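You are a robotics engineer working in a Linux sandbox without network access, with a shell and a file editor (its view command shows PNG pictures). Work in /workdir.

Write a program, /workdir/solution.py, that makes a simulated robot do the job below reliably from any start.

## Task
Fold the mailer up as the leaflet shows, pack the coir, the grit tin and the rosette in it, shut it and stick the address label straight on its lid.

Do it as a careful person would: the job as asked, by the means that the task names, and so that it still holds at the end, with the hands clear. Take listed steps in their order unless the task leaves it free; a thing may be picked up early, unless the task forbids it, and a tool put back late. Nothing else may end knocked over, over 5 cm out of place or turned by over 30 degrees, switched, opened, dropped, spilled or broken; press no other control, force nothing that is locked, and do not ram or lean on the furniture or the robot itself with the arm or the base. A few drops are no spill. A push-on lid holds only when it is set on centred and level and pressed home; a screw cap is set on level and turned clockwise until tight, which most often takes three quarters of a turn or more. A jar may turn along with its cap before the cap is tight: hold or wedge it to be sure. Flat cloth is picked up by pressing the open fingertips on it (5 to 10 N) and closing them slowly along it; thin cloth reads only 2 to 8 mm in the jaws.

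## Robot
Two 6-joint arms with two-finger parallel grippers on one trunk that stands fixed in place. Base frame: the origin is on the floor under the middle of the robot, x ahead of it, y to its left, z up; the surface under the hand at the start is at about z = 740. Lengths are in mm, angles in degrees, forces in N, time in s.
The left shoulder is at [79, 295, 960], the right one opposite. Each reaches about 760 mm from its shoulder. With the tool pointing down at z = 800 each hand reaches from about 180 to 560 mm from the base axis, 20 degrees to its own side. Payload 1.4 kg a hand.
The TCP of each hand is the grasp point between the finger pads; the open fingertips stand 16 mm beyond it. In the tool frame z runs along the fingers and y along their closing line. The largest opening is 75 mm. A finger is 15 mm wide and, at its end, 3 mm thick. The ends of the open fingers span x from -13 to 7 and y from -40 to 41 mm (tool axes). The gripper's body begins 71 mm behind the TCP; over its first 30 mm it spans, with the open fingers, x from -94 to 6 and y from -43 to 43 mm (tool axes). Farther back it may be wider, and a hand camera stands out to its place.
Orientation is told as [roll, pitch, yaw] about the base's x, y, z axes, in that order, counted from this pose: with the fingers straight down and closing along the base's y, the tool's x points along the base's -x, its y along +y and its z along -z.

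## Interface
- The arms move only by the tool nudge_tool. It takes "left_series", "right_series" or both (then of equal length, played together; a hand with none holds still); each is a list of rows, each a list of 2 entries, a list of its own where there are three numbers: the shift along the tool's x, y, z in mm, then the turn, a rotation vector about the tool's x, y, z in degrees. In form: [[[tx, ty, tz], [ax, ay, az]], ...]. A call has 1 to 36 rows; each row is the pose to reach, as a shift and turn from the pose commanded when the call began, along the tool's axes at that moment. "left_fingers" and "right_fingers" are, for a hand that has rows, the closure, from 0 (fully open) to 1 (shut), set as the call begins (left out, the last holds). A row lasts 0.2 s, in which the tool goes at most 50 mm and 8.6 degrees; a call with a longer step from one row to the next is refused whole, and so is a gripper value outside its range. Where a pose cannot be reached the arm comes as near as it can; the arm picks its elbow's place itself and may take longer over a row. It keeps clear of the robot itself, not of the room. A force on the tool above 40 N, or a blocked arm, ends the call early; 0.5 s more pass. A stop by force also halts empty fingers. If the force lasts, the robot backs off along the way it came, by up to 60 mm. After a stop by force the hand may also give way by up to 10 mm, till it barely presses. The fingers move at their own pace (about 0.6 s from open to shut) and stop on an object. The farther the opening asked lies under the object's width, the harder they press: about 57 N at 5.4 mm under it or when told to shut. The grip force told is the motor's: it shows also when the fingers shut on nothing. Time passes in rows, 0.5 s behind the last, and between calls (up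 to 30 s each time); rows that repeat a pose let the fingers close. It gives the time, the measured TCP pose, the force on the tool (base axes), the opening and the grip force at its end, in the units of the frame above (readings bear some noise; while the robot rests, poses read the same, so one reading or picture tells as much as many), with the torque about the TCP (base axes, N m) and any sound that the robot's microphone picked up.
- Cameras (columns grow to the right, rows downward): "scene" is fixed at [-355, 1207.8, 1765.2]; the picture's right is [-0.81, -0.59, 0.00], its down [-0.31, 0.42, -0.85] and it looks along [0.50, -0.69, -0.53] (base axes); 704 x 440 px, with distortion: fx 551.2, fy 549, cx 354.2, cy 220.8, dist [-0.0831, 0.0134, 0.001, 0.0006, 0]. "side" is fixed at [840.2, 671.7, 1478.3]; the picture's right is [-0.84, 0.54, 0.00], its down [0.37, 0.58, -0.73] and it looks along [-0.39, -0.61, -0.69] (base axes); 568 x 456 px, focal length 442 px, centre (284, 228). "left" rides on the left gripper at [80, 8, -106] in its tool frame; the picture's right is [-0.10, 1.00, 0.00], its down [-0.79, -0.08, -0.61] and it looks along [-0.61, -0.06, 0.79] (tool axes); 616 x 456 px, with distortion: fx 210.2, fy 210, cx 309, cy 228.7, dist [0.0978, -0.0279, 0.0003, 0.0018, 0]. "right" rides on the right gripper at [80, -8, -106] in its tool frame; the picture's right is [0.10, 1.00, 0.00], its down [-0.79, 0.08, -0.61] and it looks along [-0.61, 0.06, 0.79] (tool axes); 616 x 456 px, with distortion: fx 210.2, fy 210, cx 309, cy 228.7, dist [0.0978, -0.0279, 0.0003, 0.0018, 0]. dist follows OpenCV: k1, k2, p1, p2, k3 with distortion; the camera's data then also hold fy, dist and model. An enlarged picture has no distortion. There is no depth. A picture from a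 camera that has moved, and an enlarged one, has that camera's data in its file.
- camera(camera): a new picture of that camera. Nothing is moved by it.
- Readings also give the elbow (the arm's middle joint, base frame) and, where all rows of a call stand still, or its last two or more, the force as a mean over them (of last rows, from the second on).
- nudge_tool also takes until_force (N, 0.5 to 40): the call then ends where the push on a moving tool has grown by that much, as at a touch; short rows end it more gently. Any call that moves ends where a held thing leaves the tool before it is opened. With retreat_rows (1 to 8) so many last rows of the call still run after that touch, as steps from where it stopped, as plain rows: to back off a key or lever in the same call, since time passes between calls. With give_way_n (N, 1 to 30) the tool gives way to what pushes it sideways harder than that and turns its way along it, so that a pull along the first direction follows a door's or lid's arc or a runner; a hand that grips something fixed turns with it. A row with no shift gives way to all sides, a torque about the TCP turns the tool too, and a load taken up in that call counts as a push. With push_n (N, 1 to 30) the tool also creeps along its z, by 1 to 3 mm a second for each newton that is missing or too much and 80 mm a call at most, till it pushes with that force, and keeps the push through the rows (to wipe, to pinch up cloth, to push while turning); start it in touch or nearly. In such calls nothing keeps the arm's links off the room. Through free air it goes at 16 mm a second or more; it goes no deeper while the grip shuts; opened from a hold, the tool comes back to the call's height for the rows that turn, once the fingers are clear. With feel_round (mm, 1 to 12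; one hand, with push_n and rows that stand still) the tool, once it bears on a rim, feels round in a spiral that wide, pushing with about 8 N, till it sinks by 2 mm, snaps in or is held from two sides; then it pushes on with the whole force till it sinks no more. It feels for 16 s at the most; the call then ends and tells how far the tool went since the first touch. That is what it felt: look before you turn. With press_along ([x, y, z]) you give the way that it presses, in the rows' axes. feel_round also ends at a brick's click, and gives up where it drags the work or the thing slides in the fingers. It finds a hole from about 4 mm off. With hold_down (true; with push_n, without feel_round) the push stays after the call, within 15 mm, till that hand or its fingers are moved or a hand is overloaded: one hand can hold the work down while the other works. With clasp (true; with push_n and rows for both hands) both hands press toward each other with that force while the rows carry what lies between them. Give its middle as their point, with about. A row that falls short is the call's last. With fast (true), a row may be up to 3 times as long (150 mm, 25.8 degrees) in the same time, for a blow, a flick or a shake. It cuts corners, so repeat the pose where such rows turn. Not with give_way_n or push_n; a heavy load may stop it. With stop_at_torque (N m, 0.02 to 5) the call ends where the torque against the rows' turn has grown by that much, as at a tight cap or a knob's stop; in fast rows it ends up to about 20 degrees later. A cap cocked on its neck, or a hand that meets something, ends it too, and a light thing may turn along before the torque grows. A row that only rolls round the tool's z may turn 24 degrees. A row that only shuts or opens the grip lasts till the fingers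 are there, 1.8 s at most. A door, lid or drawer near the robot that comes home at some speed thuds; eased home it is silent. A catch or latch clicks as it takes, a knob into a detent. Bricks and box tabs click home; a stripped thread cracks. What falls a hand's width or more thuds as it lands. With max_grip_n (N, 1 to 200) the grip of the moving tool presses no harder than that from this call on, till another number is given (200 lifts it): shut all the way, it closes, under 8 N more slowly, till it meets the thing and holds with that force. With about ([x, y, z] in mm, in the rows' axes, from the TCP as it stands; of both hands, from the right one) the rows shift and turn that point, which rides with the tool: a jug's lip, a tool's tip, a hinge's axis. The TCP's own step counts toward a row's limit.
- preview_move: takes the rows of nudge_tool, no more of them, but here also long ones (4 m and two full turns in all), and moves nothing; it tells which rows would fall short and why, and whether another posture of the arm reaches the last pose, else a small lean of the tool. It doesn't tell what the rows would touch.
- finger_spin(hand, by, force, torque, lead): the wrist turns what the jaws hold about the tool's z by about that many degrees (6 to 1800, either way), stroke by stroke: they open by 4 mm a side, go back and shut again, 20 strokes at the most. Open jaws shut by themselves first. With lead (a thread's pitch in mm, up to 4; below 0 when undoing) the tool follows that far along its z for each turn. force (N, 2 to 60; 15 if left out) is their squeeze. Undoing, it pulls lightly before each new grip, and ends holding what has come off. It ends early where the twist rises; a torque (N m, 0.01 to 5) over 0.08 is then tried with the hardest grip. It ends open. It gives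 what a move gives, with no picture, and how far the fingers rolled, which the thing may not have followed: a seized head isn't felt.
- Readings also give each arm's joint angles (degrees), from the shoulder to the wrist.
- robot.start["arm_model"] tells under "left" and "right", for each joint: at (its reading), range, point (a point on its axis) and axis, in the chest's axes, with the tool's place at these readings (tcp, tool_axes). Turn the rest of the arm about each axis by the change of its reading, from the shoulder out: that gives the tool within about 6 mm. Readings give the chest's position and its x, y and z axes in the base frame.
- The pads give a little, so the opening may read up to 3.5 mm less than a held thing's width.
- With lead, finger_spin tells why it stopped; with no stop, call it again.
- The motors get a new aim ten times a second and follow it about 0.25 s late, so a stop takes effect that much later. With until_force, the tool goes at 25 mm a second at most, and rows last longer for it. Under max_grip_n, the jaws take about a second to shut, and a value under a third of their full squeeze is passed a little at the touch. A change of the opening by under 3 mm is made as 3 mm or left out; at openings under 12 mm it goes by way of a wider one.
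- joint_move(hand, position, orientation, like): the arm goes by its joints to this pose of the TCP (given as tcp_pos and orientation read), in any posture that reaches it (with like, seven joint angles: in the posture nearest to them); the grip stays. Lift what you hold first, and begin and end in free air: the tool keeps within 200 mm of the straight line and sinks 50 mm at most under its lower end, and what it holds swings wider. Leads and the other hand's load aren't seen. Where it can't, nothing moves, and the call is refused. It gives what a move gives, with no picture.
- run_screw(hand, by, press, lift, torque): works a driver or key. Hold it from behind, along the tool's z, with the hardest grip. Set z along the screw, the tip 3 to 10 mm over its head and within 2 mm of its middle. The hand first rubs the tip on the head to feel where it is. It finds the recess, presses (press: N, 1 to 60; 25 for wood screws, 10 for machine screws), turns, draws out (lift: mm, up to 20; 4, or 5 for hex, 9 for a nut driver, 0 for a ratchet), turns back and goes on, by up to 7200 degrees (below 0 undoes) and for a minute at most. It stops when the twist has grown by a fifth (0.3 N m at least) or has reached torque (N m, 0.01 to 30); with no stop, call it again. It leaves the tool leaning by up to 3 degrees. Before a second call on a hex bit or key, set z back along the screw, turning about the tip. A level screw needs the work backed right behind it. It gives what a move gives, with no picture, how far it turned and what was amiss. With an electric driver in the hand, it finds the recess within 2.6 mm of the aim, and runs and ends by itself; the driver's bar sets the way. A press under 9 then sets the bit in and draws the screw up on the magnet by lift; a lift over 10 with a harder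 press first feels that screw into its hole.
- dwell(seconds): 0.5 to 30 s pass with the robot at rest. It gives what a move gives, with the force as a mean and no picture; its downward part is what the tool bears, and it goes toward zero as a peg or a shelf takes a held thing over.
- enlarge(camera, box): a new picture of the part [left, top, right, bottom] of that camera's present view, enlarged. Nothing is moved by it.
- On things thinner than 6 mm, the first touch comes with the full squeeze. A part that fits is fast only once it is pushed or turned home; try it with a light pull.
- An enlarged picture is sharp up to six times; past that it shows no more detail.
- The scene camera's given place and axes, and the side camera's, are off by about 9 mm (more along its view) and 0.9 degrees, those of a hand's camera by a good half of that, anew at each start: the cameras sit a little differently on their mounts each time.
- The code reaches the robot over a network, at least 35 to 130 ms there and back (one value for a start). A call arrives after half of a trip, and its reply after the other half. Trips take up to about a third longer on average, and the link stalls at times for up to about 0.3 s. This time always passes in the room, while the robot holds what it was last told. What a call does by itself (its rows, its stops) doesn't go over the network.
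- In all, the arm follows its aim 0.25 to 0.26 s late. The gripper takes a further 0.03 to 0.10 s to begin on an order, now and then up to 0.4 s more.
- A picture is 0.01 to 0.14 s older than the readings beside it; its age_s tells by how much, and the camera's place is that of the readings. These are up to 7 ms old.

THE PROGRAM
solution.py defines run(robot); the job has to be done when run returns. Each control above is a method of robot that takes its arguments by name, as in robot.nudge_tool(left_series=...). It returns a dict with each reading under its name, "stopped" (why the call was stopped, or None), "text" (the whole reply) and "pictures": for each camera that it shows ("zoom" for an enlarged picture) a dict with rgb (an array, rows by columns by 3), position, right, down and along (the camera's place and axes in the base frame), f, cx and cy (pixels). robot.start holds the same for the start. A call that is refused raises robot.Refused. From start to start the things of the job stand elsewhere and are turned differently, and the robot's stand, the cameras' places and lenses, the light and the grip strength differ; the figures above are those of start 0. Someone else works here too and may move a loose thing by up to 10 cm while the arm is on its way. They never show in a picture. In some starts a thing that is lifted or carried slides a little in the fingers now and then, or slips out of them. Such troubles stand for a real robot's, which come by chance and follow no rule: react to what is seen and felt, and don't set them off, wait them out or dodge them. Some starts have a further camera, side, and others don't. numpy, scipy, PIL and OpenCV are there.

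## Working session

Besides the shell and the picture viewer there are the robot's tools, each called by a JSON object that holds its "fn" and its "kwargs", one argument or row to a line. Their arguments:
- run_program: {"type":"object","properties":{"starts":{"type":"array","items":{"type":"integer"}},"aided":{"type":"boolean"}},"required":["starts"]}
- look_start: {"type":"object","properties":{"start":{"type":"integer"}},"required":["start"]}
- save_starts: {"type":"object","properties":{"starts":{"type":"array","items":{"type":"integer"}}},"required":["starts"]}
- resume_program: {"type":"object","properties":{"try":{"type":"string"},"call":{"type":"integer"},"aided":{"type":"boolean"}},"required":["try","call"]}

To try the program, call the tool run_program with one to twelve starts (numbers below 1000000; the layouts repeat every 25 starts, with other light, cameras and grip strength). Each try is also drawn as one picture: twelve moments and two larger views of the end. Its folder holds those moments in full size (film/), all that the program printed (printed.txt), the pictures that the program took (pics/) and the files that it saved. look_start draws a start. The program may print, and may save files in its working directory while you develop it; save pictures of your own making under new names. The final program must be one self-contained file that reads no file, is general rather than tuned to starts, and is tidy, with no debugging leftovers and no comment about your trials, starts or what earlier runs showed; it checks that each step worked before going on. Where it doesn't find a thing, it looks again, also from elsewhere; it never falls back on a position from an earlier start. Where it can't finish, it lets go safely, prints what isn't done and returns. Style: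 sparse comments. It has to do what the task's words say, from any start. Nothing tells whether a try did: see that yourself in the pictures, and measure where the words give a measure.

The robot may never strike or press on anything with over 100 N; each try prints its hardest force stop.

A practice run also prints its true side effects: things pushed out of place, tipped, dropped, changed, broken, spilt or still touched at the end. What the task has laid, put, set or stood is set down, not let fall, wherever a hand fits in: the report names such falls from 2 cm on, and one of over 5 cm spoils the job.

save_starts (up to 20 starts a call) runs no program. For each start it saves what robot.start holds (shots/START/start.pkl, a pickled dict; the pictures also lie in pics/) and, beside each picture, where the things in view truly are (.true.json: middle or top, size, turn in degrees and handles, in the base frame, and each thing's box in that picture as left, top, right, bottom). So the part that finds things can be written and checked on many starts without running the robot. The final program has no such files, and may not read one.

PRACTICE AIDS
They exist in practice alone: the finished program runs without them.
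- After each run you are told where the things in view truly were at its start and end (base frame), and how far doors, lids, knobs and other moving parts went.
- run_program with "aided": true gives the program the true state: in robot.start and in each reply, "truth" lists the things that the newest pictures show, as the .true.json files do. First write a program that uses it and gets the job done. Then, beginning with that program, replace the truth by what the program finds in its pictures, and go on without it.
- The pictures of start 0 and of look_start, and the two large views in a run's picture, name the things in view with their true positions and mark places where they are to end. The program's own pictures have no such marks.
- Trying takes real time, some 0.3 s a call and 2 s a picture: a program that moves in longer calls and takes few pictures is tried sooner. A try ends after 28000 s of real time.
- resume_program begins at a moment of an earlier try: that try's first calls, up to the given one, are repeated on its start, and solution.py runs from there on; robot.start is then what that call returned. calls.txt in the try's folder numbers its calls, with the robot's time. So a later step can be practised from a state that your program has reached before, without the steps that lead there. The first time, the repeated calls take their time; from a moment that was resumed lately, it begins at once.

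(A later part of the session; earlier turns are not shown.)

```bash
cd /workdir && sed -n 1,520p job.py
```

```text
from eye import *
def clearance(B,M,points):
    "How far the things around stay from points that are given in the axes of M."
    P=points@M.R.T+M.o
    d=np.array([abs((P-F.o)@F.R)-size for F,size in B.things])
    return (norm(np.maximum(d,0),2)+np.minimum(d.max(2),0)).min(initial=25)
def spot(B,x,poses,turn=20,yaw=0,spare=5,slack=0):
    """The place near x and yaw where the mailer lies clear of the things around, and the hands reach their poses without meeting any.
    Its present place will do if that is worse by no more than slack."""
    now=B.place; card=(B.box.edges(now.o)[0]-now.o)@now.R; card=card[(card[:,2]<60)&(abs(card[:,1])>104)]
    hands=np.concatenate([HAND@T.T+p-ROOM.o for _,(p,T) in poses(ROOM)]); hands=hands[(hands[:,2]<88)&(abs(hands[:,1])>120)]
    def crowding(M):
        free=clearance(B,M,card)
        return -free+3*max(8-free,0)+.1*abs(M.o[1])+.7*abs(M.yaw-yaw)+.4*abs(M.o[0]-x)-slack*(M is now)
    places=[now]+[Frame(x+dx,y,a) for dx in (-45,-30,-15,0,15) if x+dx>=280 for y in range(-130,141,10) for a in range(-turn,turn+1,4)]; best=np.inf,None
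    for cost,M in sorted(zip(map(crowding,places),places),key=lambda c:c[0]):
        if cost>=best[0]: break
        cost+=2.5*max(0,12-clearance(B,M,hands))
        if cost>=best[0]: continue
        cost+=3*max(0,3-min(clearance(B,Frame(*(now.o+(M.o-now.o)*k)[:2],now.yaw+(M.yaw-now.yaw)*k),card) for k in (.3,.65)))
        cost+=4*max(0,spare-min(B.margin(h,pose) for h,pose in poses(M)))
        if cost<best[0]: best=cost,M
    best[1].cost=best[0]
    return best[1]
def drag(B,T,a,b,z=0,out=0):
    "Two fingertips press on the card and slide it to T."
    def P(F,h,up,pitch=None):
        A=rv((0,-(pitches[h] if pitch is None else pitch),0))@rv((-SG[h]*out,0,0))@DOWN
        return F.o+F.axes(h)@(a,b,z+up)-A@TIP,A
    pitches={h:max((0,10,20,30),key=lambda v:min(8,B.margin(h,P(B.place,h,90,v),P(T,h,70,v)))) for h in SG}
    for _ in range(3):
        B.travel({h:P(B.place,h,90) for h in SG},{L:0,R:0}); M=look(B,L)
        if norm(P(M,L,90)[0]-B.cmd[L][0])<25: break
    B.go({h:P(M,h,14) for h in SG},rest=1)
    for h in SG: B.feel(h)
    goal={h:B.pose(h)[0]+P(T,h,0)[0]-P(M,h,0)[0] for h in SG}
    for _ in range(3):
        d={h:(goal[h]-B.pose(h)[0])*(1,1,0) for h in SG}; far=max(map(norm,d.values())); n=int(far/12)+1
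        if far<5: break
        B.shift({h:[d[h]*min(1,i/n) for i in range(1,n+2)] for h in SG},push_n=6,along=-UP)
    for h in SG: B.level(h)
    B.shift({h:[UP*z for z in (4,15,40,70)] for h in SG}); B.sync(L,R); B.expect(T)
    B.travel({h:lookout(T,h) for h in SG}); look(B,L,15)
def holding(B,h): return 1<B.width(h)<14
def off(M,T): return norm(M.o-T.o)+3*abs(M.yaw-T.yaw)
def pry_pose(M,h,z,roll=0):
    return turned(M(h,(206,162,z),lean(-15.6,5.7),pad=(0,37.5,0)),M.o+M.axes(h)@(206,95,0),M.R[:,0]*SG[h]*roll)
def pry(B,h):
    "One fingertip pins the lid, the other bears on the wing's edge, and the hand rolls the wing up."
    P=lambda M,z: pry_pose(M,h,z)
    M=approach(B,h,lambda M:P(M,80),75); B.go({h:P(M,22)},rest=1); B.settle(h); B.go({h:P(M,10)}); B.feel(h)
    inward=-M.axes(h)[:,1]; axis=np.cross(UP,inward); half=vec(0,37.5*np.sign(B.cmd[h][1][:,1]@inward),0); p=B.pose(h)[0]
    B.shift({h:[inward*min(24,5*i) for i in range(1,8)]},push_n=3,along=-UP)
    B.shift({h:[-inward*(18-(B.pose(h)[0]-p)@inward)]*2},push_n=3,along=-UP)
    press=dict(push_n=21,along=-UP); B.shift({h:[0*UP]*5},**press)
    for _ in range(12):
        if vec(*B.last[h+'_moment'])@axis<-.0075*B.force(h)[2]: break
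        B.turn(h,axis,1.2,TIP-half,**press)
    B.jaws(h,0,6,max_grip_n=9,**press)
    held=B.width(h)>62
    if held: B.turn(h,axis,36,TIP+half,**press)
    B.jaws(h,75,max_grip_n=200); B.sync(h); B.shift({h:[(UP-inward*.4)*z for z in (4,8,12,25,40)]}); B.sync(h)
    return held
def wing_pose(M,h,wall,lid,wing,skew=0,r=69,out=0,z=0):
    "The hand on its wing. wall and lid are counted from the table, and skew turns the hand in the wing's plane."
    run=vec(cd(lid),0,sd(lid)); across=vec(0,cd(wing),0)+vec(-sd(lid),0,cd(lid))*sd(wing)
    return M(h,vec(64+69*cd(wall),93+out,1.5+69*sd(wall)+z)+r*run+56*across,across*cd(skew)+run*sd(skew),-run,vec(-3,0,-2))
def pinch_wing(B,h):
    "Slides a finger under the wing that has been pried up, and closes on it."
    M=approach(B,h,lambda M:wing_pose(M,h,0,0,35,out=45,z=75),46,**{h+'_wing':8}); inward=-M.axes(h)[:,1]
    P=lambda out,z=0: wing_pose(M,h,0,0,35,out=out,z=z); lacking=lambda: (P(0)[0]-B.pose(h)[0])@inward
    B.go({h:[P(32,30),P(32,8)]},{h:46},rest=1); B.settle(h); B.feel(h,4)
    for _ in range(3):
        B.sync(h); B.go({h:lifted(B.cmd[h],3.5)},rest=1); B.settle(h); B.shift({h:[inward*lacking()*min(1,i/5) for i in range(1,7)]})
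        if lacking()<6: break
    B.jaws(h,0,4); B.cmd[h]=P(0)[0]+B.cmd[h][0]-B.pose(h)[0],B.cmd[h][1]
def pin_pose(M,h,z): return M(h,(-32,35,z),lean(-18,10),0)
def wing_spot(B,h,slack=0):
    grips=[(0,0,35,0,69,32,8),(0,0,35,0,69,45,75),(12,12,33),(25,25,30),(45,45,26,3),(70,70,20,10),(46,46,18,16)]
    return spot(B,310,lambda M:[(h,pry_pose(M,h,12,44)),(OTHER[h],pin_pose(M,OTHER[h],0))]+[(h,wing_pose(M,h,*v)) for v in grips],slack=slack)
def crease_spot(B,h):
    o=OTHER[h]; grips=[(46,46,18,16),(144,144,-10,32,69,0,-10),(160,138,-10,32,66,0,-4),(158,102,4,26,66),(100,80,6,26,66,0,14)]
    return spot(B,405,lambda M:[(h,wing_pose(M,h,*v)) for v in grips]+[(o,crease_pose(M,o,22,50,56))],yaw=4*SG[h])
def crease_pose(M,h,a,b,z,ahead=7): return M(h,(a,b,z),lean(ahead,5),0)
def grip_wing(B,h):
    "Takes the wing where it stands in the air, unless the hand has it."
    for _ in range(3):
        if holding(B,h): return
        B.jaws(h,44); B.go({h:drawn(B.cmd[h],45)}); M=review(B,h,shift=15,back=20,lid=15,**{h+'_wing':10}); wall=B.box.A['back']; lid=wall+B.box.A['lid']
        pose=wing_pose(M,h,wall,lid,B.box.A[h+' wing'],np.interp(lid,(25,46,90),(3,16,26)),66)
        B.travel({h:drawn(pose,50)},{h:44}); B.go({h:pose},step=15,rest=1); B.settle(h); B.jaws(h,0)
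    need(holding(B,h),'the wing cannot be held')
def take_wing(B):
    "Gets a wing between one hand's fingers."
    B.first=h=B.first or min(SG,key=lambda h:wing_spot(B,h).cost+crease_spot(B,h).cost)
    if B.box.A['back']>14: return grip_wing(B,h)
    for _ in range(6):
        for _ in range(4):
            T=wing_spot(B,h,8)
            if off(B.place,T)<10: break
            drag(B,T,10,135)
        if not pry(B,h): continue
        B.expect(**{h+'_wing':12}); pinch_wing(B,h)
        if holding(B,h): return
        B.jaws(h,46); B.go({h:lifted(drawn(B.cmd[h],40),60)}); review(B,h,**{h+'_wing':8})
    raise Failed('the blank could not be lifted')
def raise_back(B):
    "Swings the back wall up by the wing while the other hand pins the base."
    h=B.first; o=OTHER[h]; M=B.place; wall=B.box.A['back']
    G=lambda angle,wing,skew=0,**k: wing_pose(M,h,angle,angle,wing,skew,**k)
    H=lambda z: pin_pose(M,o,z)
    B.travel({o:H(70)},{o:0})
    if wall<35:
        B.go({o:H(14)},rest=1); B.hold(o,22)
        B.go({h:[G(*v) for v in [(12,33),(25,30),(45,26,3),(70,20,10),(90,15,22),(70,16,20),(46,18,16)] if v[0]>wall]},step=12,rest=1); B.unhold(o,30*UP)
    wall=np.clip(wall,46,70); B.expect(back=wall-8); need(holding(B,h),'the wing slipped out')
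    M=crease_spot(B,h); B.go({h:G(wall,18,16),o:H(40)},step=15); B.go({o:H(14)},rest=1); B.hold(o,22)
    B.go({h:[G(70,16,22),G(90,10,30),G(104,0,32),G(106,0,32,z=-10)]},step=12,rest=1); B.unhold(o,M.axes(o)@(-12,10,25))
    B.go({o:[M(o,(-55,120,60),lean(-20,10),0),M(o,(-45,210,130),lean(-14,8),0)]})
    B.go({h:[G(125,-5,32,z=-10),G(144,-10,32,z=-10)],o:M(o,(40,220,130),lean(-3,5),0)},step=16,rest=1)
    B.expect(M,back=60,lid=0,**{h+'_wing':0}); need(holding(B,h),'the wing slipped out')
def crease_back(B):
    "Presses the back wall nearly flat, so that it springs back to upright."
    h=B.first; o=OTHER[h]; B.expect(back=137,lid=8,**{h+'_wing':-5}); M=look(B,o,12,free=False,back=10,lid=12,**{h+'_wing':8})
    out=(B.cmd[h][0]-wing_pose(M,h,144,144,-10,32)[0])@M.axes(h)[:,1]; B.expect(back=75,lid=0)
    print('out',out)  #D
    G=lambda wall,lid,wing=-10,force=0,z=0,skew=32: lead(h,wing_pose(M,h,wall,lid,wing,skew,66,out,z),force*M.R@(sd(lid),0,-cd(lid)))
    P=lambda *v: crease_pose(M,o,*v)
    B.go({o:[P(22,50,110,0),P(22,50,56)]},rest=1)
    for wall,force in ((142,3),(156,7),(167,6),(173,6),(178,5)):
        B.go({h:G(min(wall,160),138,z=-4),o:lead(o,P(64+57*cd(wall),50,2+60*sd(wall)),M.R@(-force,0,-2*force),TIP)},step=5,rest=1)
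    B.go({h:[G(158,120,-3,3),G(158,102,4,4,skew=26)]},step=8,rest=1)
    B.go({h:[G(155,124,-2,skew=26),G(138,122,0,skew=26)],o:[B.cmd[o],P(20,50,60)]},step=12); B.go({o:[P(40,70,110,0),P(90,230,130,0)]})
    B.go({h:[G(120,100,4,0,8,26),G(100,80,6,0,14,26)]},step=12,rest=1); B.expect(M,back=85,lid=-22,left_back_ear=-38,right_back_ear=-38,**{h+'_wing':2})
def wall_pose(M,h,angle,wall=None,depth=34,width=0):
    "The hand at an angle to the base, with the front wall's edge on the lower finger."
    wall=angle if wall is None else wall; up=vec(-cd(angle),0,sd(angle))
    return M(h,vec(-64-69.5*cd(wall),52,1.5+69.5*sd(wall))-depth*up+width/2*vec(sd(angle),0,cd(angle)),up*cd(24)+(0,sd(24),0),0)
def reared(M,angle):
    "The box tipped backward about the foot of its back wall."
    F=M.moved(); F.o,F.R=turned((M.o,M.R),M.o+64*M.R[:,0],M.R[:,1]*angle)
    return F
def rear_pose(M,h,angle,z=10): return wing_pose(M,h,80-angle,56-angle,5,26,66,z=z)
def front_poses(M,h):
    o=OTHER[h]; F=reared(M.moved(-10),12)
    return [(h,rear_pose(M,h,17)),(h,drawn(rear_pose(M,h,17),42)),(o,wall_pose(F,o,52,0,0,56)),(o,wall_pose(F,o,52)),(o,wall_pose(M.moved(10),o,91))]
def front_edge(B,h):
    "How high the front wall's edge stands over the table."
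    wall=B.box.A['front']
    return (B.box.o+B.box.R@(-64-69.5*cd(wall),52*SG[h],69.5*sd(wall)))[2]-TABLE
def take_front(B,h):
    "Gets a finger under the front wall's edge and closes on it."
    F=B.place; F.o,F.R=B.box.o,B.box.R; pitch=np.degrees(np.arcsin(-F.R[2,0])); angle=max(50,62-pitch); wall=min(angle,B.box.A['front'])
    P=lambda *v: wall_pose(F,h,angle,*v); depth=min(34,(front_edge(B,h)-12)/sd(angle+pitch))
    B.travel({h:lifted(P(wall,0,56),40)},{h:75}); B.settle(h); B.go({h:[P(wall,0,56),P(wall,depth,58)]},step=12,rest=1)
    for k,width in ((.25,45),(.55,24),(1,0)): B.insist({h:P(wall+(angle-wall)*k,34,width)},{h:width},rest=2)
    if not holding(B,h): B.jaws(h,75); B.leave(h,drawn(B.cmd[h],70))
    return holding(B,h)
def tip_back(B,h):
    "The box is tipped backward by the wing, so that the other hand can take the front wall."
    o=OTHER[h]; grip_wing(B,h); was=B.place; M=spot(B,380,lambda M:front_poses(M,h),32,12*SG[h]); half=Frame(*(was.o+M.o)[:2]/2,(was.yaw+M.yaw)/2); z=18
    print(M.o,M.yaw,M.cost)  #D
    B.go({h:[rear_pose(half,h,-20,14),rear_pose(M,h,-10,14),rear_pose(M,h,5,14),rear_pose(M,h,17,z)]},step=12,rest=1)
    F=reared(M.moved(12),10); B.box=Mailer(F.o,F.R,B.box.A); B.expect(back=76,lid=-28)
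    for attempt in range(4):
        need(holding(B,h),'the wing slipped out')
        B.travel({o:lifted(lookout(B.place,o),25)},{o:75}); look(B,o,18,5,front=2+4*attempt,back=6,lid=8,**{h+'_wing':7})
        print('edge',front_edge(B,o))  #D
        if front_edge(B,o)<36 and z<70: z+=min(36,52-front_edge(B,o)); B.go({h:rear_pose(M,h,17,z)},step=12,rest=1); B.box.o[2]+=12
        elif take_front(B,o): break
    B.jaws(h,36); B.go({h:drawn(B.cmd[h],42)},step=15); B.expect(B.place,back=86,lid=-23,**{h+'_wing':0})
def raise_front(B):
    "Stands the front wall up, and keeps hold of it."
    h=B.first; o=OTHER[h]
    if B.box.A['front']<15: tip_back(B,h)
    else: take_front(B,o)
    need(holding(B,o),'the front wall was missed'); M=B.place
    B.go({o:[lifted(wall_pose(M,o,76),12),wall_pose(M,o,91)]},step=10,turn=4,rest=1); B.expect(front=40); need(holding(B,o),'the front wall slipped out')
    B.expect(front=85); review(B,h,0,shift=15,front=7,back=6,lid=6,**{h+'_wing':8})
def tow(B,h,T):
    "Slides the box, held by a wall, to T."
    B.go({h:carried(B.cmd[h],B.place,T)},step=15,turn=4,rest=2); B.expect(T)
# For each angle of an ear: how far out and how high it is pushed, and the hand's heading and leans.
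BACK_EAR=vec((-46,50,26,265,4,46),(0,46,26,240,10,44),(30,42,29,220,2,45),(60,38,34,198,-24,40),(90,36,36,197,-34,22),(170,44,36,198,-37,20))
FRONT_EAR=vec((0,42,36,208,-8,8),(90,42,36,208,-12,15),(170,44,36,208,0,21))
def ear_pose(M,h,end,wall,angle,gap=4,force=0,beyond=0,up=0):
    "end is -1 for a front ear and 1 for a back ear."
    angles,*table=(BACK_EAR if end>0 else FRONT_EAR).T; r,z,cam,ahead,out=(np.interp(angle,angles,v) for v in table); r+=beyond
    n=vec(-end*cd(angle),-sd(angle),0); p=vec(end*(64+z*cd(wall)/sd(wall)-r*sd(angle)),100+r*cd(angle),z+up)-n*gap
    return lead(h,M(h,p,lean(ahead,out),cam,vec(4,0,16)),M.axes(h)@n*force)
def ear_poses(M,h):
    return [(h,ear_pose(M,h,end,88,*v)) for end,*v in ((1,-46,28,0,42),(1,-20),(1,0),(1,30),(1,60),(1,90),(1,176),(-1,0,24),(-1,176))]
def fold_ear(B,h,end):
    "Bends an ear far enough in to stay in."
    wall='back' if end>0 else 'front'; ear=h+' '+wall+' ear'; start=-46 if end>0 and B.box.A[ear]<20 else 0; M=B.place
    P=lambda *v,**k: ear_pose(M,h,end,B.box.A[wall],*v,**k)
    behind=[M(h,(45,205,112),lean(-14,32),245),P(start,28,beyond=45,up=25),P(start,28,beyond=42),P(start,28,beyond=4)] if end>0 else [P(0,24,beyond=10,up=75),P(0,24,beyond=8)]
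    B.travel({h:behind[0]},{h:0}); B.go({h:behind[1:]},rest=1)
    B.go({h:[P(a,4,2) for a in (start,start/2,0,30,60,90,120,140,160)]+[P(176,4,5)]},step=8,rest=2)
    B.go({h:[P(140),P(110),P(100,up=25),P(100,up=70)]},step=15,rest=1)
    B.expect(**{ear:85}); look(B,h,12,front=2,back=3,lid=3,**{h+'_front_ear':35 if end<0 else 2,h+'_back_ear':45 if end>0 else 5})
def fold_ears(B,h):
    for end,ear in ((1,' back ear'),(-1,' front ear')):
        for _ in range(3):
            if B.box.A[h+ear]<80: fold_ear(B,h,end)
        need(B.box.A[h+ear]>=62,'the '+h+ear+' does not stay in')
    B.travel({h:B.place(h,(-40,140,150),lean(-15,15),-130)})
def set_front(B,h,angle,within):
    "Turns the front wall with the other hand, which holds it. Past upright, its ears would jam on the table."
    o=OTHER[h]
    for _ in range(6):
        M=review(B,h,front=6,back=5,lid=4,**{h+'_front_ear':6,h+'_back_ear':6}); more=angle-B.box.A['front']
        if abs(more)<within: return M
        B.go({o:turned(B.cmd[o],M.o-64*M.R[:,0],M.R[:,1]*more)},rest=2); B.expect(front=angle)
    need(abs(more)<4,'the front wall does not stand upright')
def stand_back(B,h):
    "Pushes the back wall upright by the wing."
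    for _ in range(3):
        if B.box.A['back']>86: return
        M=B.place; lid=B.box.A['back']+B.box.A['lid']; P=lambda a,b: M(h,(64+a+66*cd(lid),b,70+66*sd(lid)),slant(40,0),(0,0,-1))
        B.travel({h:P(40,200)}); B.go({h:[P(45,125),P(-45,125),P(10,125),P(10,200)]},step=12); B.expect(back=89,lid=B.box.A['lid']+8); review(B,h,back=5,lid=6)
< truncated lines 222-292 >
...00,13))])); review(B,o); fold_ears(B,o)
def lock_side(B,h):
    clicks=B.clicks+2
    for _ in range(3):
        roll(B,h); width=seat(B,h,clicks)
        if B.clicks>=clicks: return B.expect(B.place,**{h+'_outer':90,h+'_top':88,h+'_inner':92})
        outer,top,inner=(60,40,66) if width>6 else (0,5,20)
        B.expect(**{h+'_outer':outer,h+'_top':top,h+'_inner':inner}); review(B,h,tilt=2,**{h+'_outer':16,h+'_top':6,h+'_inner':12})
    raise Failed('the '+h+' wall does not lock')
def first_side(B): lock_side(B,OTHER[B.first])
PACKING=Frame(404,10,0)
def second_side(B):
    h=B.first; o=OTHER[h]; hold_side(B,o)
    if holding(B,h): let_go(B,h,40); B.expect(**{h+'_front_ear':84,h+'_back_ear':80})
    review(B,h,0,**{h+'_front_ear':8,h+'_back_ear':8})
    tow(B,o,spot(B,385,lambda M:side_poses(M,h)+[(o,side_grip(M,o,30))])); lock_side(B,h)
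def to_packing(B):
    h=B.first; o=OTHER[h]; B.travel({h:lookout(B.place,h)})
    if not holding(B,o): hold_side(B,o)
    B.travel({h:lookout(PACKING,h)}); tow(B,o,PACKING); let_go(B,o,40); review(B,o)
# For each of the goods: its widths, where along the box it lands and where it is slid to, and the hand's lean.
GOODS={'coir':((44,64),-49,-49,20),'grit tin':((51,),21,10,14),'rosette':((43,),65,59,8)}
def grasp(place,side,tilt):
    "A hand that closes across side and leans toward it, with its fingertips at place."
    T=axes(-UP*cd(tilt)-side*sd(tilt),side)
    return place-T@vec(3,0,16),T
def best_grasp(B,name,F):
    "The heading, lean and width with which a thing is best taken."
    widths,_,_,least=GOODS[name]; turns=[(F.yaw+90*k,widths[k%2]) for k in range(4)] if name=='coir' else [(turn,widths[0]) for turn in range(0,360,15)]
    def worth(g):
        reach=B.margin(L,*(grasp(F.o+UP*z,g[0],g[1]) for z in (10,80)))
        return min(reach,8)+reach/50+g[0][1]/4-(g[1]-least)/3-(g[2]-widths[0])/2
    return max(((rv(UP*turn)[:,0],least+more,width) for turn,width in turns for more in range(0,25,6)),key=worth)
def fetch(B,name):
    "Takes one of the goods off the board; gives the lean of the hand."
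    side,tilt,width=best_grasp(B,name,B.seen[name]); opening=min(75,width+24)
    F=close_in(B,L,name,lambda F:grasp(F.o+UP*80,*best_grasp(B,name,F)[:2]),opening)
    side,tilt,width=min((best_grasp(B,name,F),(side,tilt,width)),key=lambda g:(name!='coir')*-g[0]@B.cmd[L][1][:,0]); G=lambda z: grasp(F.o+UP*z,side,tilt)
    B.go({L:G(45)},{L:min(75,width+24)},rest=1); B.settle(L); B.go({L:G(16)},step=12,rest=1); B.settle(L,tries=1); B.feel(L,4); foot=B.tip(L)[2]-TABLE
    need(foot<20,'a finger landed on the '+name)
    B.go({L:G(foot+4)},rest=1); B.jaws(L,0,6,max_grip_n=12); need(abs(B.width(L)-width)<8,'the '+name+' was missed')
    need(B.go({L:[G(foot+20),G(75)]},step=15),'the '+name+' slipped')
    return tilt
def put(B,name,tilt):
    _,land,b,least=GOODS[name]; askew=max(0,tilt-least-6); tilt-=askew; P=lambda M,b,z: grasp(M.o+M.R@(-2,b,z+20*sd(askew)),M.R[:,1],tilt)
    B.travel({L:P(B.place,190,100)},step=25); M=approach(B,L,lambda M:P(M,land,105)); B.settle(L); need(B.width(L)>30,'the '+name+' slipped')
    need(B.go({L:[P(M,land,30),P(M,land,10),P(M,b,8)]},step=12,rest=1),'the '+name+' did not go in')
    B.jaws(L,min(75,B.width(L)+8),max_grip_n=200); B.go({L:[P(M,b+10*sd(tilt),25),P(M,b+30*sd(tilt),115)]},step=20)
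def unpacked(B):
    "The goods that are not seen in the box."
    M=approach(B,L,lambda M:M(L,(-15,20,135),lean(-15,5)),0); cam=B.shot(L).view(B.err)
    for name in GOODS: B.judge_thing(name,spy(cam,name,3,M,90),cam)  #D
    return [name for name in GOODS if spy(cam,name,3,M,90) is None]
def pack(B):
    left=list(GOODS)
    for _ in range(4):
        try:
            scout(B,L,*left)
            # A hand that has to lean far needs the board cleared first.
            for name in sorted(left,key=lambda name:best_grasp(B,name,B.seen[name])[1]>33): put(B,name,fetch(B,name))
        except Failed as trouble:
            print(trouble)  #D
            B.jaws(L,min(75,B.width(L)+12),max_grip_n=200); B.go({L:lifted(B.cmd[L],max(0,880-B.cmd[L][0][2]))})
        left=unpacked(B)
        if not left: return
    raise Failed('not packed: '+', '.join(left))
def lid_angle(B): return B.box.A['back']+B.box.A['lid']-90
def on_lid(lid,u,v=0):
    "A point u along the lid from its hinge and v off its inner face; lid is counted from upright."
    return vec(64-u*sd(lid)-v*cd(lid),0,70+u*cd(lid)-v*sd(lid))
def hold_front(B,h,b,out):
    P=lambda M,z,a=-63: M(h,(a,b,z),lean(0,out),0)
    M=approach(B,h,lambda M:P(M,120,-80),30); B.go({h:[P(M,85),P(M,45)]},rest=1); B.settle(h); B.jaws(h,0)
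    need(B.width(h)>1,'the front wall was missed')
def leave_front(B,h):
    B.jaws(h,30); B.sync(h); B.shift({h:[B.place.axes(h)@(-z/8,z/3,z) for z in (10,30,50,80,110)]}); B.travel({h:lookout(B.place,h)})
def turn_wing(B,h):
    "Pinches a wing and turns it forward."
    M=B.place; lid=lid_angle(B); wing=max(B.box.A[h+' wing'],-lid/2); P=lambda lid,wing: wing_pose(M,h,90,90+lid,wing,38,72)
    B.travel({h:drawn(P(lid,wing),60)},{h:44}); B.go({h:P(lid,wing)},rest=1); B.jaws(h,0)
    if B.width(h)>1: B.go({h:[P(lid+(8-lid)*k,wing+(104-wing)*k) for k in (.25,.5,.75,1)]+[P(4,80),P(0,56)]},step=12,rest=1)
    B.jaws(h,30); B.leave(h,drawn(B.cmd[h],55))
    B.expect(lid=lid/2+90-B.box.A['back'],**{h+'_wing':45}); review(B,h,0,shift=12,lid=8,**{h+'_wing':22})
def squeeze_wing(B,h):
    "The front finger pushes a wing inward, and the jaws press it onto the lid."
    M=B.place; lid=lid_angle(B); run=on_lid(lid,1)-on_lid(lid,0)
    def P(b,ahead,width,force=0):
        pose=M(h,on_lid(lid,64,ahead-width/2)+(0,b,0),run*sd(24)+(0,cd(24),0),-run)
        return lead(h,pose,M.axes(h)@(0,-force,0),TIP)
    B.travel({h:drawn(P(150,36,60),45)},{h:60}); B.go({h:P(150,36,60)},rest=1); B.settle(h); B.go({h:[P(75,34,60,2),P(54,26,60,2)]},step=10,rest=1)
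    for b,ahead,width in ((49,22,42),(48,19,29),(48,15,19)): B.insist({h:P(b,ahead,width,1)},{h:width},rest=2)
    B.insist({h:P(56,28,46)},{h:46}); B.leave(h,[P(105,32,46),drawn(P(130,32,46),50)])
    B.expect(**{h+'_wing':85}); review(B,h,0,shift=12,lid=8,**{h+'_wing':22})
def fold_wing(B,h):
    review(B,h,0,lid=8,**{h+'_wing':8})
    for _ in range(5):
        if B.box.A[h+' wing']<40: turn_wing(B,h)
        elif B.box.A[h+' wing']<78: squeeze_wing(B,h)
    need(B.box.A[h+' wing']>70,'the '+h+' wing does not stay in')
def fold_flaps(B):
    B.travel({L:lookout(B.place,L)})
    if B.box.A['left wing']<70: hold_front(B,R,66,23); fold_wing(B,L); leave_front(B,R)
    if B.box.A['right wing']>=70 and B.box.A['tuck']>30: return
    hold_front(B,L,52,42); fold_wing(B,R)
    for _ in range(3):
        if B.box.A['tuck']<35: fold_tuck(B,R)
    leave_front(B,L); need(B.box.A['tuck']>30,'the tuck flap does not stay in')
def way(angle): return vec(-sd(angle),0,cd(angle))
def tuck_pose(M,h,lid,angle):
    "The hand on the tuck flap, whose angle is counted from upright."
    out=np.interp(angle,[20,70],[38,28])
    return M(h,on_lid(lid,125)+30*way(angle)+(0,35,0),way(max(angle,3))*cd(out)+(0,sd(out),0),0)
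def fold_tuck(B,h):
    M=review(B,h,56,lid=8,tuck=8); lid=lid_angle(B); now=lid+B.box.A['tuck']; P=lambda *v: tuck_pose(M,h,*v)
    B.travel({h:drawn(P(lid,now),70)}); B.go({h:P(lid,now)},rest=1); B.jaws(h,0)
    if B.width(h)>1: B.go({h:[P(-5,max(now,25)),P(-8,50),P(-12,76),P(-30,80),P(-10,62),P(-5,48)]},step=12,turn=5,rest=1)
    B.jaws(h,30); B.leave(h,drawn(B.cmd[h],70),rest=1); B.expect(lid=-10,tuck=50); review(B,h,shift=12,lid=8,tuck=22)
def shut_pose(M,h,lid,tuck,width,tilt,force=0,gap=2):
    "The near fingertip on the tuck flap."
    pose=M(h,on_lid(lid,125)+45*way(lid+tuck)-gap*way(lid+tuck+90)+(0,10,0),lean(-tilt,8),0,pad=way(tilt+90)*width/2)
    return lead(h,pose,M.R@way(lid+tuck+90)*force,TIP)
def shut(B,h):
    "One hand tips the lid forward and pinches the tuck flap in; the other presses the lid home."
    o=OTHER[h]; M=review(B,h,lid=6,tuck=8); lid=lid_angle(B); tuck=B.box.A['tuck']; P=lambda *v: shut_pose(M,h,*v)
    need(lid<35,'the lid is stuck half shut'); start=P(lid,tuck,75,28,0,18)
    B.travel({h:drawn(start,35)},{h:75}); B.go({h:start},rest=1); B.settle(h)
    B.go({h:[P(lid+4,tuck,75,26),P(max(20,lid+6),tuck+8,75,20,1),P(max(22,lid+6),80,75,17,2)]},step=8,rest=1)
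    for v in [(14,92,64,12,2),(8,106,54,7,2),(8,120,43,3,1.5),(14,132,37,0,1),(22,140,34,0)]: B.insist({h:P(*v)},{h:v[2]},step=8,rest=1)
    B.expect(lid=112-B.box.A['back'],tuck=135); M=glance(B,h,10,lid=6,tuck=12)
    for lid,tilt in ((34,12),(46,24),(56,33),(64,40),(72,47)): B.insist({h:P(lid,140,34,tilt)},step=8,rest=1)
    B.expect(lid=160-B.box.A['back']); M=glance(B,h,10,lid=6,tuck=12)
    Q=lambda lid,gap: M(o,on_lid(lid,55,-gap)+(0,45,0),lean(-3,25),0)
    B.travel({o:Q(72,70)},{o:0}); B.go({o:Q(72,2)},step=10,rest=1); B.insist({h:drawn(B.cmd[h],55)},step=8,rest=1)
    B.go({o:[Q(lid,-3) for lid in (80,86,92)]},step=5,rest=1); B.hold(o,15)
    B.go({h:lifted(carried(B.cmd[h],M,M.moved(0,SG[h]*60)),25)}); B.travel({h:lookout(M,h)}); B.unhold(o,70*UP)
    B.expect(lid=85,tuck=90,left_wing=90,right_wing=90); review(B,o,shift=15,lid=14,tuck=8)
def shut_box(B):
    if lid_angle(B)<82: shut(B,L)
    need(lid_angle(B)>82,'the lid does not stay shut'); B.expect(lid=180-B.box.A['back'],tuck=88)
def label_pose(F,slew,tilt,z,back=0,a=0,roll=0):
    "The right hand on the outer front corner of the label, which is bent up by tilt; z is the height of the bend."
    end=way(90-tilt); up=end*cd(slew)+(0,sd(slew),0); bend=vec(a-15.3,39,z)
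    pose=F(R,bend+end*16+up*back,up,np.cross(way(-tilt),up))
    return turned(pose,F.o+F.axes(R)@(bend*(1,.45,1)),-roll*F.R[:,0])
PEEL=[(26,71,28),(22,71),(22,90,0,0,8),(24,150)]
def slews(B,F):
    "The angles by which the hand may slew outward at the feeder, the best first."
    return sorted(range(-30,46,5),key=lambda slew:abs(slew)/8-min(10,B.margin(R,*[label_pose(F,slew,*v) for v in PEEL])))
def stick_pose(M,slew,z,back=0):
    return label_pose(M,slew,24,70+z,back,61.3-np.sqrt(61.3**2-min(z,30)**2),-8*min(1,z/30))
def press_pose(M,a,b,z): return M(L,(a,b,70+z),lean(5,20),0)
def watch_pose(M): return M(L,(50,105,175),lean(0,15))
def turn_box(B):
    "Turns the shut box so that the hand with the label can reach its lid."
    slew=slews(B,B.seen['label'])[0]
    poses=lambda M:[(R,stick_pose(M.moved(turn=turn),slew,*v)) for v in ((70,),(2,),(2,40)) for turn in (-8,0)]+[(L,press_pose(M,32,-33,10)),(L,watch_pose(M))]
    for _ in range(4):
        T=spot(B,410,poses,52,slack=20)
        print(slew,T.o,T.yaw,T.cost)  #D
        if off(B.place,T)<10: break
        drag(B,T,0,75,70,14)
def feeder_view(F): return F(R,(-45,0,165),lean(-10,0))
def peel(B):
    "Pinches a corner of the label that stands over the feeder, and peels it up from there."
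    park(B,L,R); F=close_in(B,R,'label',feeder_view,36); ranked=slews(B,F)
    slew=next((v for v in ranked if all(B.reaches(R,label_pose(F,v,*pose)) for pose in PEEL)),ranked[0]); P=lambda *v,**k: label_pose(F,slew,*v,**k); B.grip=slew
    print(slew)  #D
    B.travel({R:P(35,110,30)},{R:36}); B.travel({R:P(*PEEL[0])}); B.settle(R); B.go({R:P(22,71)},step=10,rest=1); B.settle(R)
    B.go({R:P(22,75)},{R:14},rest=2); B.jaws(R,0,4); pinched=B.tip(R)[2]
    for z,roll in ((79,2),(83,4),(86,6),(88,8),(90,10),(92,12)):
        B.go({R:P(22,z,roll=roll)},step=10,rest=2)
        if B.tip(R)[2]>pinched+7: break
    for z in (96,104): B.go({R:P(22,z)},step=10,rest=2); need(B.force(R)[2]>-14,'the label does not come off')
    B.go({R:P(*PEEL[3])},step=12,turn=2)
def held_label(B,slew):
    "How far the label has shifted and turned in the fingers, or None if it is not seen there."
    (p,T),(p0,T0)=B.pose(R),label_pose(ROOM,slew,0,0); Q=T@T0.T
    return slip(B.shot(L).view(B.err),p+Q@(ROOM.o+(-15.3,-39,0)-p0),Q)
def dab(B,M,*spots):
    for a,b in spots:
        B.go({L:[press_pose(M,a,b,24),press_pose(M,a,b,9)]},rest=1); B.feel(L,12); B.shift({L:[UP*z for z in (5,15,30,30)]}); B.sync(L)
def stick(B):
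    "Lays the label's far end on the lid, pins it and draws the fingers off the near end."
    slew=B.grip; M=review(B,L,0)
    def bring(): B.travel({R:stick_pose(M,slew,80)},step=20); B.go({R:stick_pose(M,slew,62)},rest=1); B.settle(R)
    bring(); B.travel({L:watch_pose(M)}); found=held_label(B,slew)
    print('slip',found)  #D
    if found is None:
        F=B.seen['label']; B.travel({R:lifted(B.cmd[R],40),L:lookout(M,L)}); B.travel({R:lifted(feeder_view(F),20)},step=20)
        need(spy(B.shot(R).view(B.err),'label',FOOT['label'],F) is None,'the label stayed on the feeder')
        bring(); B.travel({L:watch_pose(M)}); found=np.zeros(3)
    P=lambda *v: stick_pose(M.moved(*-found[:2]),slew-found[2],*v)
    B.go({R:P(55)},rest=1); B.settle(R); B.go({R:[P(z) for z in (44,36,28,20,11,2)]},step=3,rest=2)
    B.travel({L:press_pose(M,32,0,50)}); dab(B,M,(32,0),(32,-33)); B.go({L:[press_pose(M,8,-33,18),press_pose(M,8,-33,8)]},rest=1); B.hold(L,15)
    B.jaws(R,12); B.go({R:P(2,40)},step=5,rest=1); B.unhold(L,25*UP); B.go({R:P(65,50)}); B.travel({R:lookout(M,R)})
def press(B):
    B.travel({L:press_pose(B.place,0,0,50)},{L:0}); M=B.place; dab(B,M,(0,0),(32,33),(0,33),(-30,33),(-30,-33),(-30,0))
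    B.go({L:press_pose(M,-30,0,60)}); M=review(B,L,lid=3); need(lid_angle(B)>82,'the lid has come open')
    F=spy(B.shot(L).view(B.err),'label',70,M,60)
    print('label',F and (M.local(L,F.o),F.yaw-M.yaw))  #D
    need(F and abs((F.yaw-M.yaw+90)%180-90)<8,'the label is not seen straight on the lid')
def prepare(B):
    B.box=survey(B)
    B.set_gauge(B.box)  #D
    scout(B,L,*GOODS); scout(B,R,'label'); B.things=obstacles(B)
def release(B):
    "Lets go with both hands and takes them clear."
    B.pressed.clear()
    for h in SG:
        if B.width(h)>1: B.jaws(h,min(75,B.width(h)+28),max_grip_n=200)
        B.sync(h); back=drawn(B.cmd[h],45*cd(np.degrees(np.arcsin(-B.cmd[h][1][2,2]))))
        B.go({h:[back,lifted(back,max(20,905-back[0][2]))]},step=15); B.sync(h)
def take_stock(B):
    "Looks at a mailer that has been let go of, whose loose parts have sprung back."
    A=B.box.A; B.expect(B.place); loose=dict(back=15,lid=12,left_wing=15,right_wing=15,tuck=12)
    if A['front']>15 and max(A['left inner'],A['right inner'])<80: A['front']=45; loose.update(front=20,left_front_ear=15,right_front_ear=15)
    for h in (OTHER[B.first],B.first): review(B,h,0,shift=18,**loose)
STEPS={'finding the things':[prepare],
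 'raising the back wall':[take_wing,raise_back,crease_back],
 'the front wall, the ears and the first side wall':[raise_front,first_ears,second_ears,first_side],
 'the second side wall':[second_side],
 'setting the box down':[to_packing],
 'packing':[pack],
 'shutting the box':[fold_flaps,shut_box],
 'sticking the label on':[turn_box,peel,stick],
 'pressing the label down':[press]}
def run(robot):
    B=Bot(robot); todo=list(STEPS); failures=0
    while todo and failures<3:
```

```bash
cd /workdir && sed -n 220,296p job.py; sed -n 520,530p job.py
```

```text
        M=B.place; lid=B.box.A['back']+B.box.A['lid']; P=lambda a,b: M(h,(64+a+66*cd(lid),b,70+66*sd(lid)),slant(40,0),(0,0,-1))
        B.travel({h:P(40,200)}); B.go({h:[P(45,125),P(-45,125),P(10,125),P(10,200)]},step=12); B.expect(back=89,lid=B.box.A['lid']+8); review(B,h,back=5,lid=6)
def side_pose(M,h,b,z,out=0,w=0,force=(0,0),finger=-1,ahead=-29,a=-12):
    "finger is -1 for the inner finger and 1 for the outer one."
    up=unit(vec(np.tan(np.radians(ahead)),sd(out),cd(out)))
    return lead(h,M(h,(a,b,z),up,pad=vec(0,finger*cd(out),-finger*sd(out))*(w/2+1e-3)),M.axes(h)@vec(0,*force),TIP)
def ears_grip(M,h,b,z,a=2): return side_pose(M,h,b,z,ahead=-34,a=a)
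def hold_ears(B,h):
    "Pinches both ears where they meet, which keeps the front and back walls up."
    S=lambda M,*v: ears_grip(M,h,*v)
    M=approach(B,h,lambda M:S(M,130,110,-12),46,**{h+'_front_ear':5,h+'_back_ear':5})
    B.go({h:[S(M,106,90,-8),S(M,106,40),S(M,106,13)]},rest=1); B.settle(h)
    B.go({h:S(M,100,13)},{h:20},rest=1); B.settle(h); B.jaws(h,0)
    need(B.width(h)>1,'the ears were missed'); B.expect(**{h+'_front_ear':90,h+'_back_ear':90})
def let_go(B,h,width,out=0):
    B.jaws(h,width); B.sync(h); p,T=B.cmd[h]; B.leave(h,(p+B.place.axes(h)@(0,out,105),T))
def raise_side(B,h,tilt=19):
    "The other hand tips the box, so that a finger gets under the side flap and stands it up."
    o=OTHER[h]; flat=B.cmd[o]; M=approach(B,h,lambda M:side_pose(M,h,235,165,30),0,tilt=2); S=lambda *a,**k: side_pose(M,h,*a,**k)
    def tipped(angle): return turned(flat,flat[0]+flat[1]@TIP,M.R@(SG[h]*angle,0,0))
    def P(angle,outer,out,r=60,gap=3,force=3):
        a=angle+outer; hinge=vec(-100+203*cd(angle),203*sd(angle))
        return S(*hinge+r*vec(cd(a),sd(a))+gap*vec(sd(a),-cd(a)),out,force=force*vec(-sd(a),cd(a)))
    B.go({h:S(262,180,35),o:tipped(tilt)},turn=3,rest=1)
    B.go({h:[S(270,135,50),S(260,82,58)]},rest=1); B.go({h:P(tilt,0,62,60,10,0)},step=12,rest=1)
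    for v in [(tilt,20,56),(tilt*.6,40,52),(0,62,48),(0,88,45)]:
        B.go({h:P(*v),o:tipped(v[0])},step=8,turn=3,rest=1)
    B.go({h:S(110,105,42,0,(-3,0))},step=8,rest=1)
def roll(B,h):
    "Rolls the inner wall over the ears and squeezes it down."
    S=lambda *a: side_pose(B.place,h,*a)
    if B.box.A[h+' outer']<25:
        raise_side(B,h); B.go({h:S(104,110,42,75,(-3,0))},{h:75},step=8,rest=1); B.go({h:S(72,102,45,75,(-3,-2))},step=8)
    else:
        approach(B,h,lambda M:side_pose(M,h,190,110,45,75,finger=1),75,tilt=2); B.go({h:[S(175,34,45,75,(0,0),1),S(107,34,45,75,(-2,0),1)]},step=10)
    B.go({h:S(54,72,45,75,(0,-4))},step=8,rest=1)
    for w,out,z in [(60,34,22),(52,18,17),(46,0,15),(32,0,20),(18,0,28)]:
        B.insist({h:S(106,z,out,w,(0,0),1)},{h:w},rest=2)
def seat_pose(M,h,z,b=100): return side_pose(M,h,b,z,ahead=-43,a=32)
def seat(B,h,clicks):
    "Holds the double wall shut and presses on it with the palm till its tabs are heard to click into their slots."
    M=B.place; S=lambda z: seat_pose(M,h,z)
    for force in (5,9,5,12):
        B.go({h:S(25)},step=12,rest=1); B.settle(h); B.jaws(h,0,6,max_grip_n=force); width=B.width(h)
        if 6<width<18:
            B.go({h:S(13)},step=4,rest=1)
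            for _ in range(2):
                if B.clicks<clicks: B.shift({h:[0*UP]*6},push_n=26,along=-UP)
        B.jaws(h,max(18,width+6),max_grip_n=200); B.sync(h)
        if B.clicks>=clicks or not 6<width<18: break
    B.jaws(h,max(30,width+12)); B.leave(h,[S(50),side_pose(M,h,100,100)])
    return width
def side_grip(M,h,z): return side_pose(M,h,100,z,ahead=-30,a=0)
def hold_side(B,h):
    S=lambda M,z: side_grip(M,h,z)
    M=approach(B,h,lambda M:S(M,105),36,shift=5); B.go({h:S(M,85)},rest=1); B.settle(h); B.go({h:S(M,30)},rest=1); B.settle(h); B.jaws(h,0)
    need(B.width(h)>5,'the side wall was missed')
def side_poses(M,h): return [(h,side_pose(M,h,*v)) for v in ((235,165,30),(262,80,58),(160,57,62),(54,72,45,75),(100,92))]+[(h,seat_pose(M,h,14))]
def anchor(B,h,T):
    "Tows the box to T and presses it on the table there."
    for _ in range(3):
        if h in B.pressed: B.unhold(h,0*UP); B.feel(h,4)
        tow(B,h,T); B.hold(h,18)
        if off(review(B,OTHER[h],shift=12,front=4,back=4,lid=4),T)<22: return
def first_ears(B):
    h=B.first; o=OTHER[h]; grips=lambda M:[ears_grip(M,h,*v) for v in ((100,13),(106,40),(106,90,-8))]
    T=spot(B,385,lambda M:ear_poses(M,h)+[(h,pose) for pose in grips(M.moved(-12))]+[(o,wall_pose(M,o,85))])
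    anchor(B,o,T); set_front(B,h,85.5,2.6); fold_ears(B,h)
    if B.margin(h,*grips(B.place))<2: anchor(B,o,T)
    set_front(B,h,88,1.7); stand_back(B,h); hold_ears(B,h); B.unhold(o,0*UP); let_go(B,o,30,35)
def second_ears(B):
    h=B.first; o=OTHER[h]; review(B,o,0,front=12,back=8); need(min(B.box.A['front'],B.box.A['back'])>78,'the ears do not hold the walls up')
    tow(B,h,spot(B,385,lambda M:ear_poses(M,o)+side_poses(M,o)+[(h,ears_grip(M,h,100,13))])); review(B,o); fold_ears(B,o)
def lock_side(B,h):
    clicks=B.clicks+2
    for _ in range(3):
        roll(B,h); width=seat(B,h,clicks)
    while todo and failures<3:
        try:
            if failures and B.first: take_stock(B)
            for stage in STEPS[todo[0]]: stage(B)
            todo.pop(0); failures=0
        except Exception as trouble:
            print(todo[0]+':',trouble); failures+=1; release(B)
    if todo: print('not done:','; '.join(todo))
```

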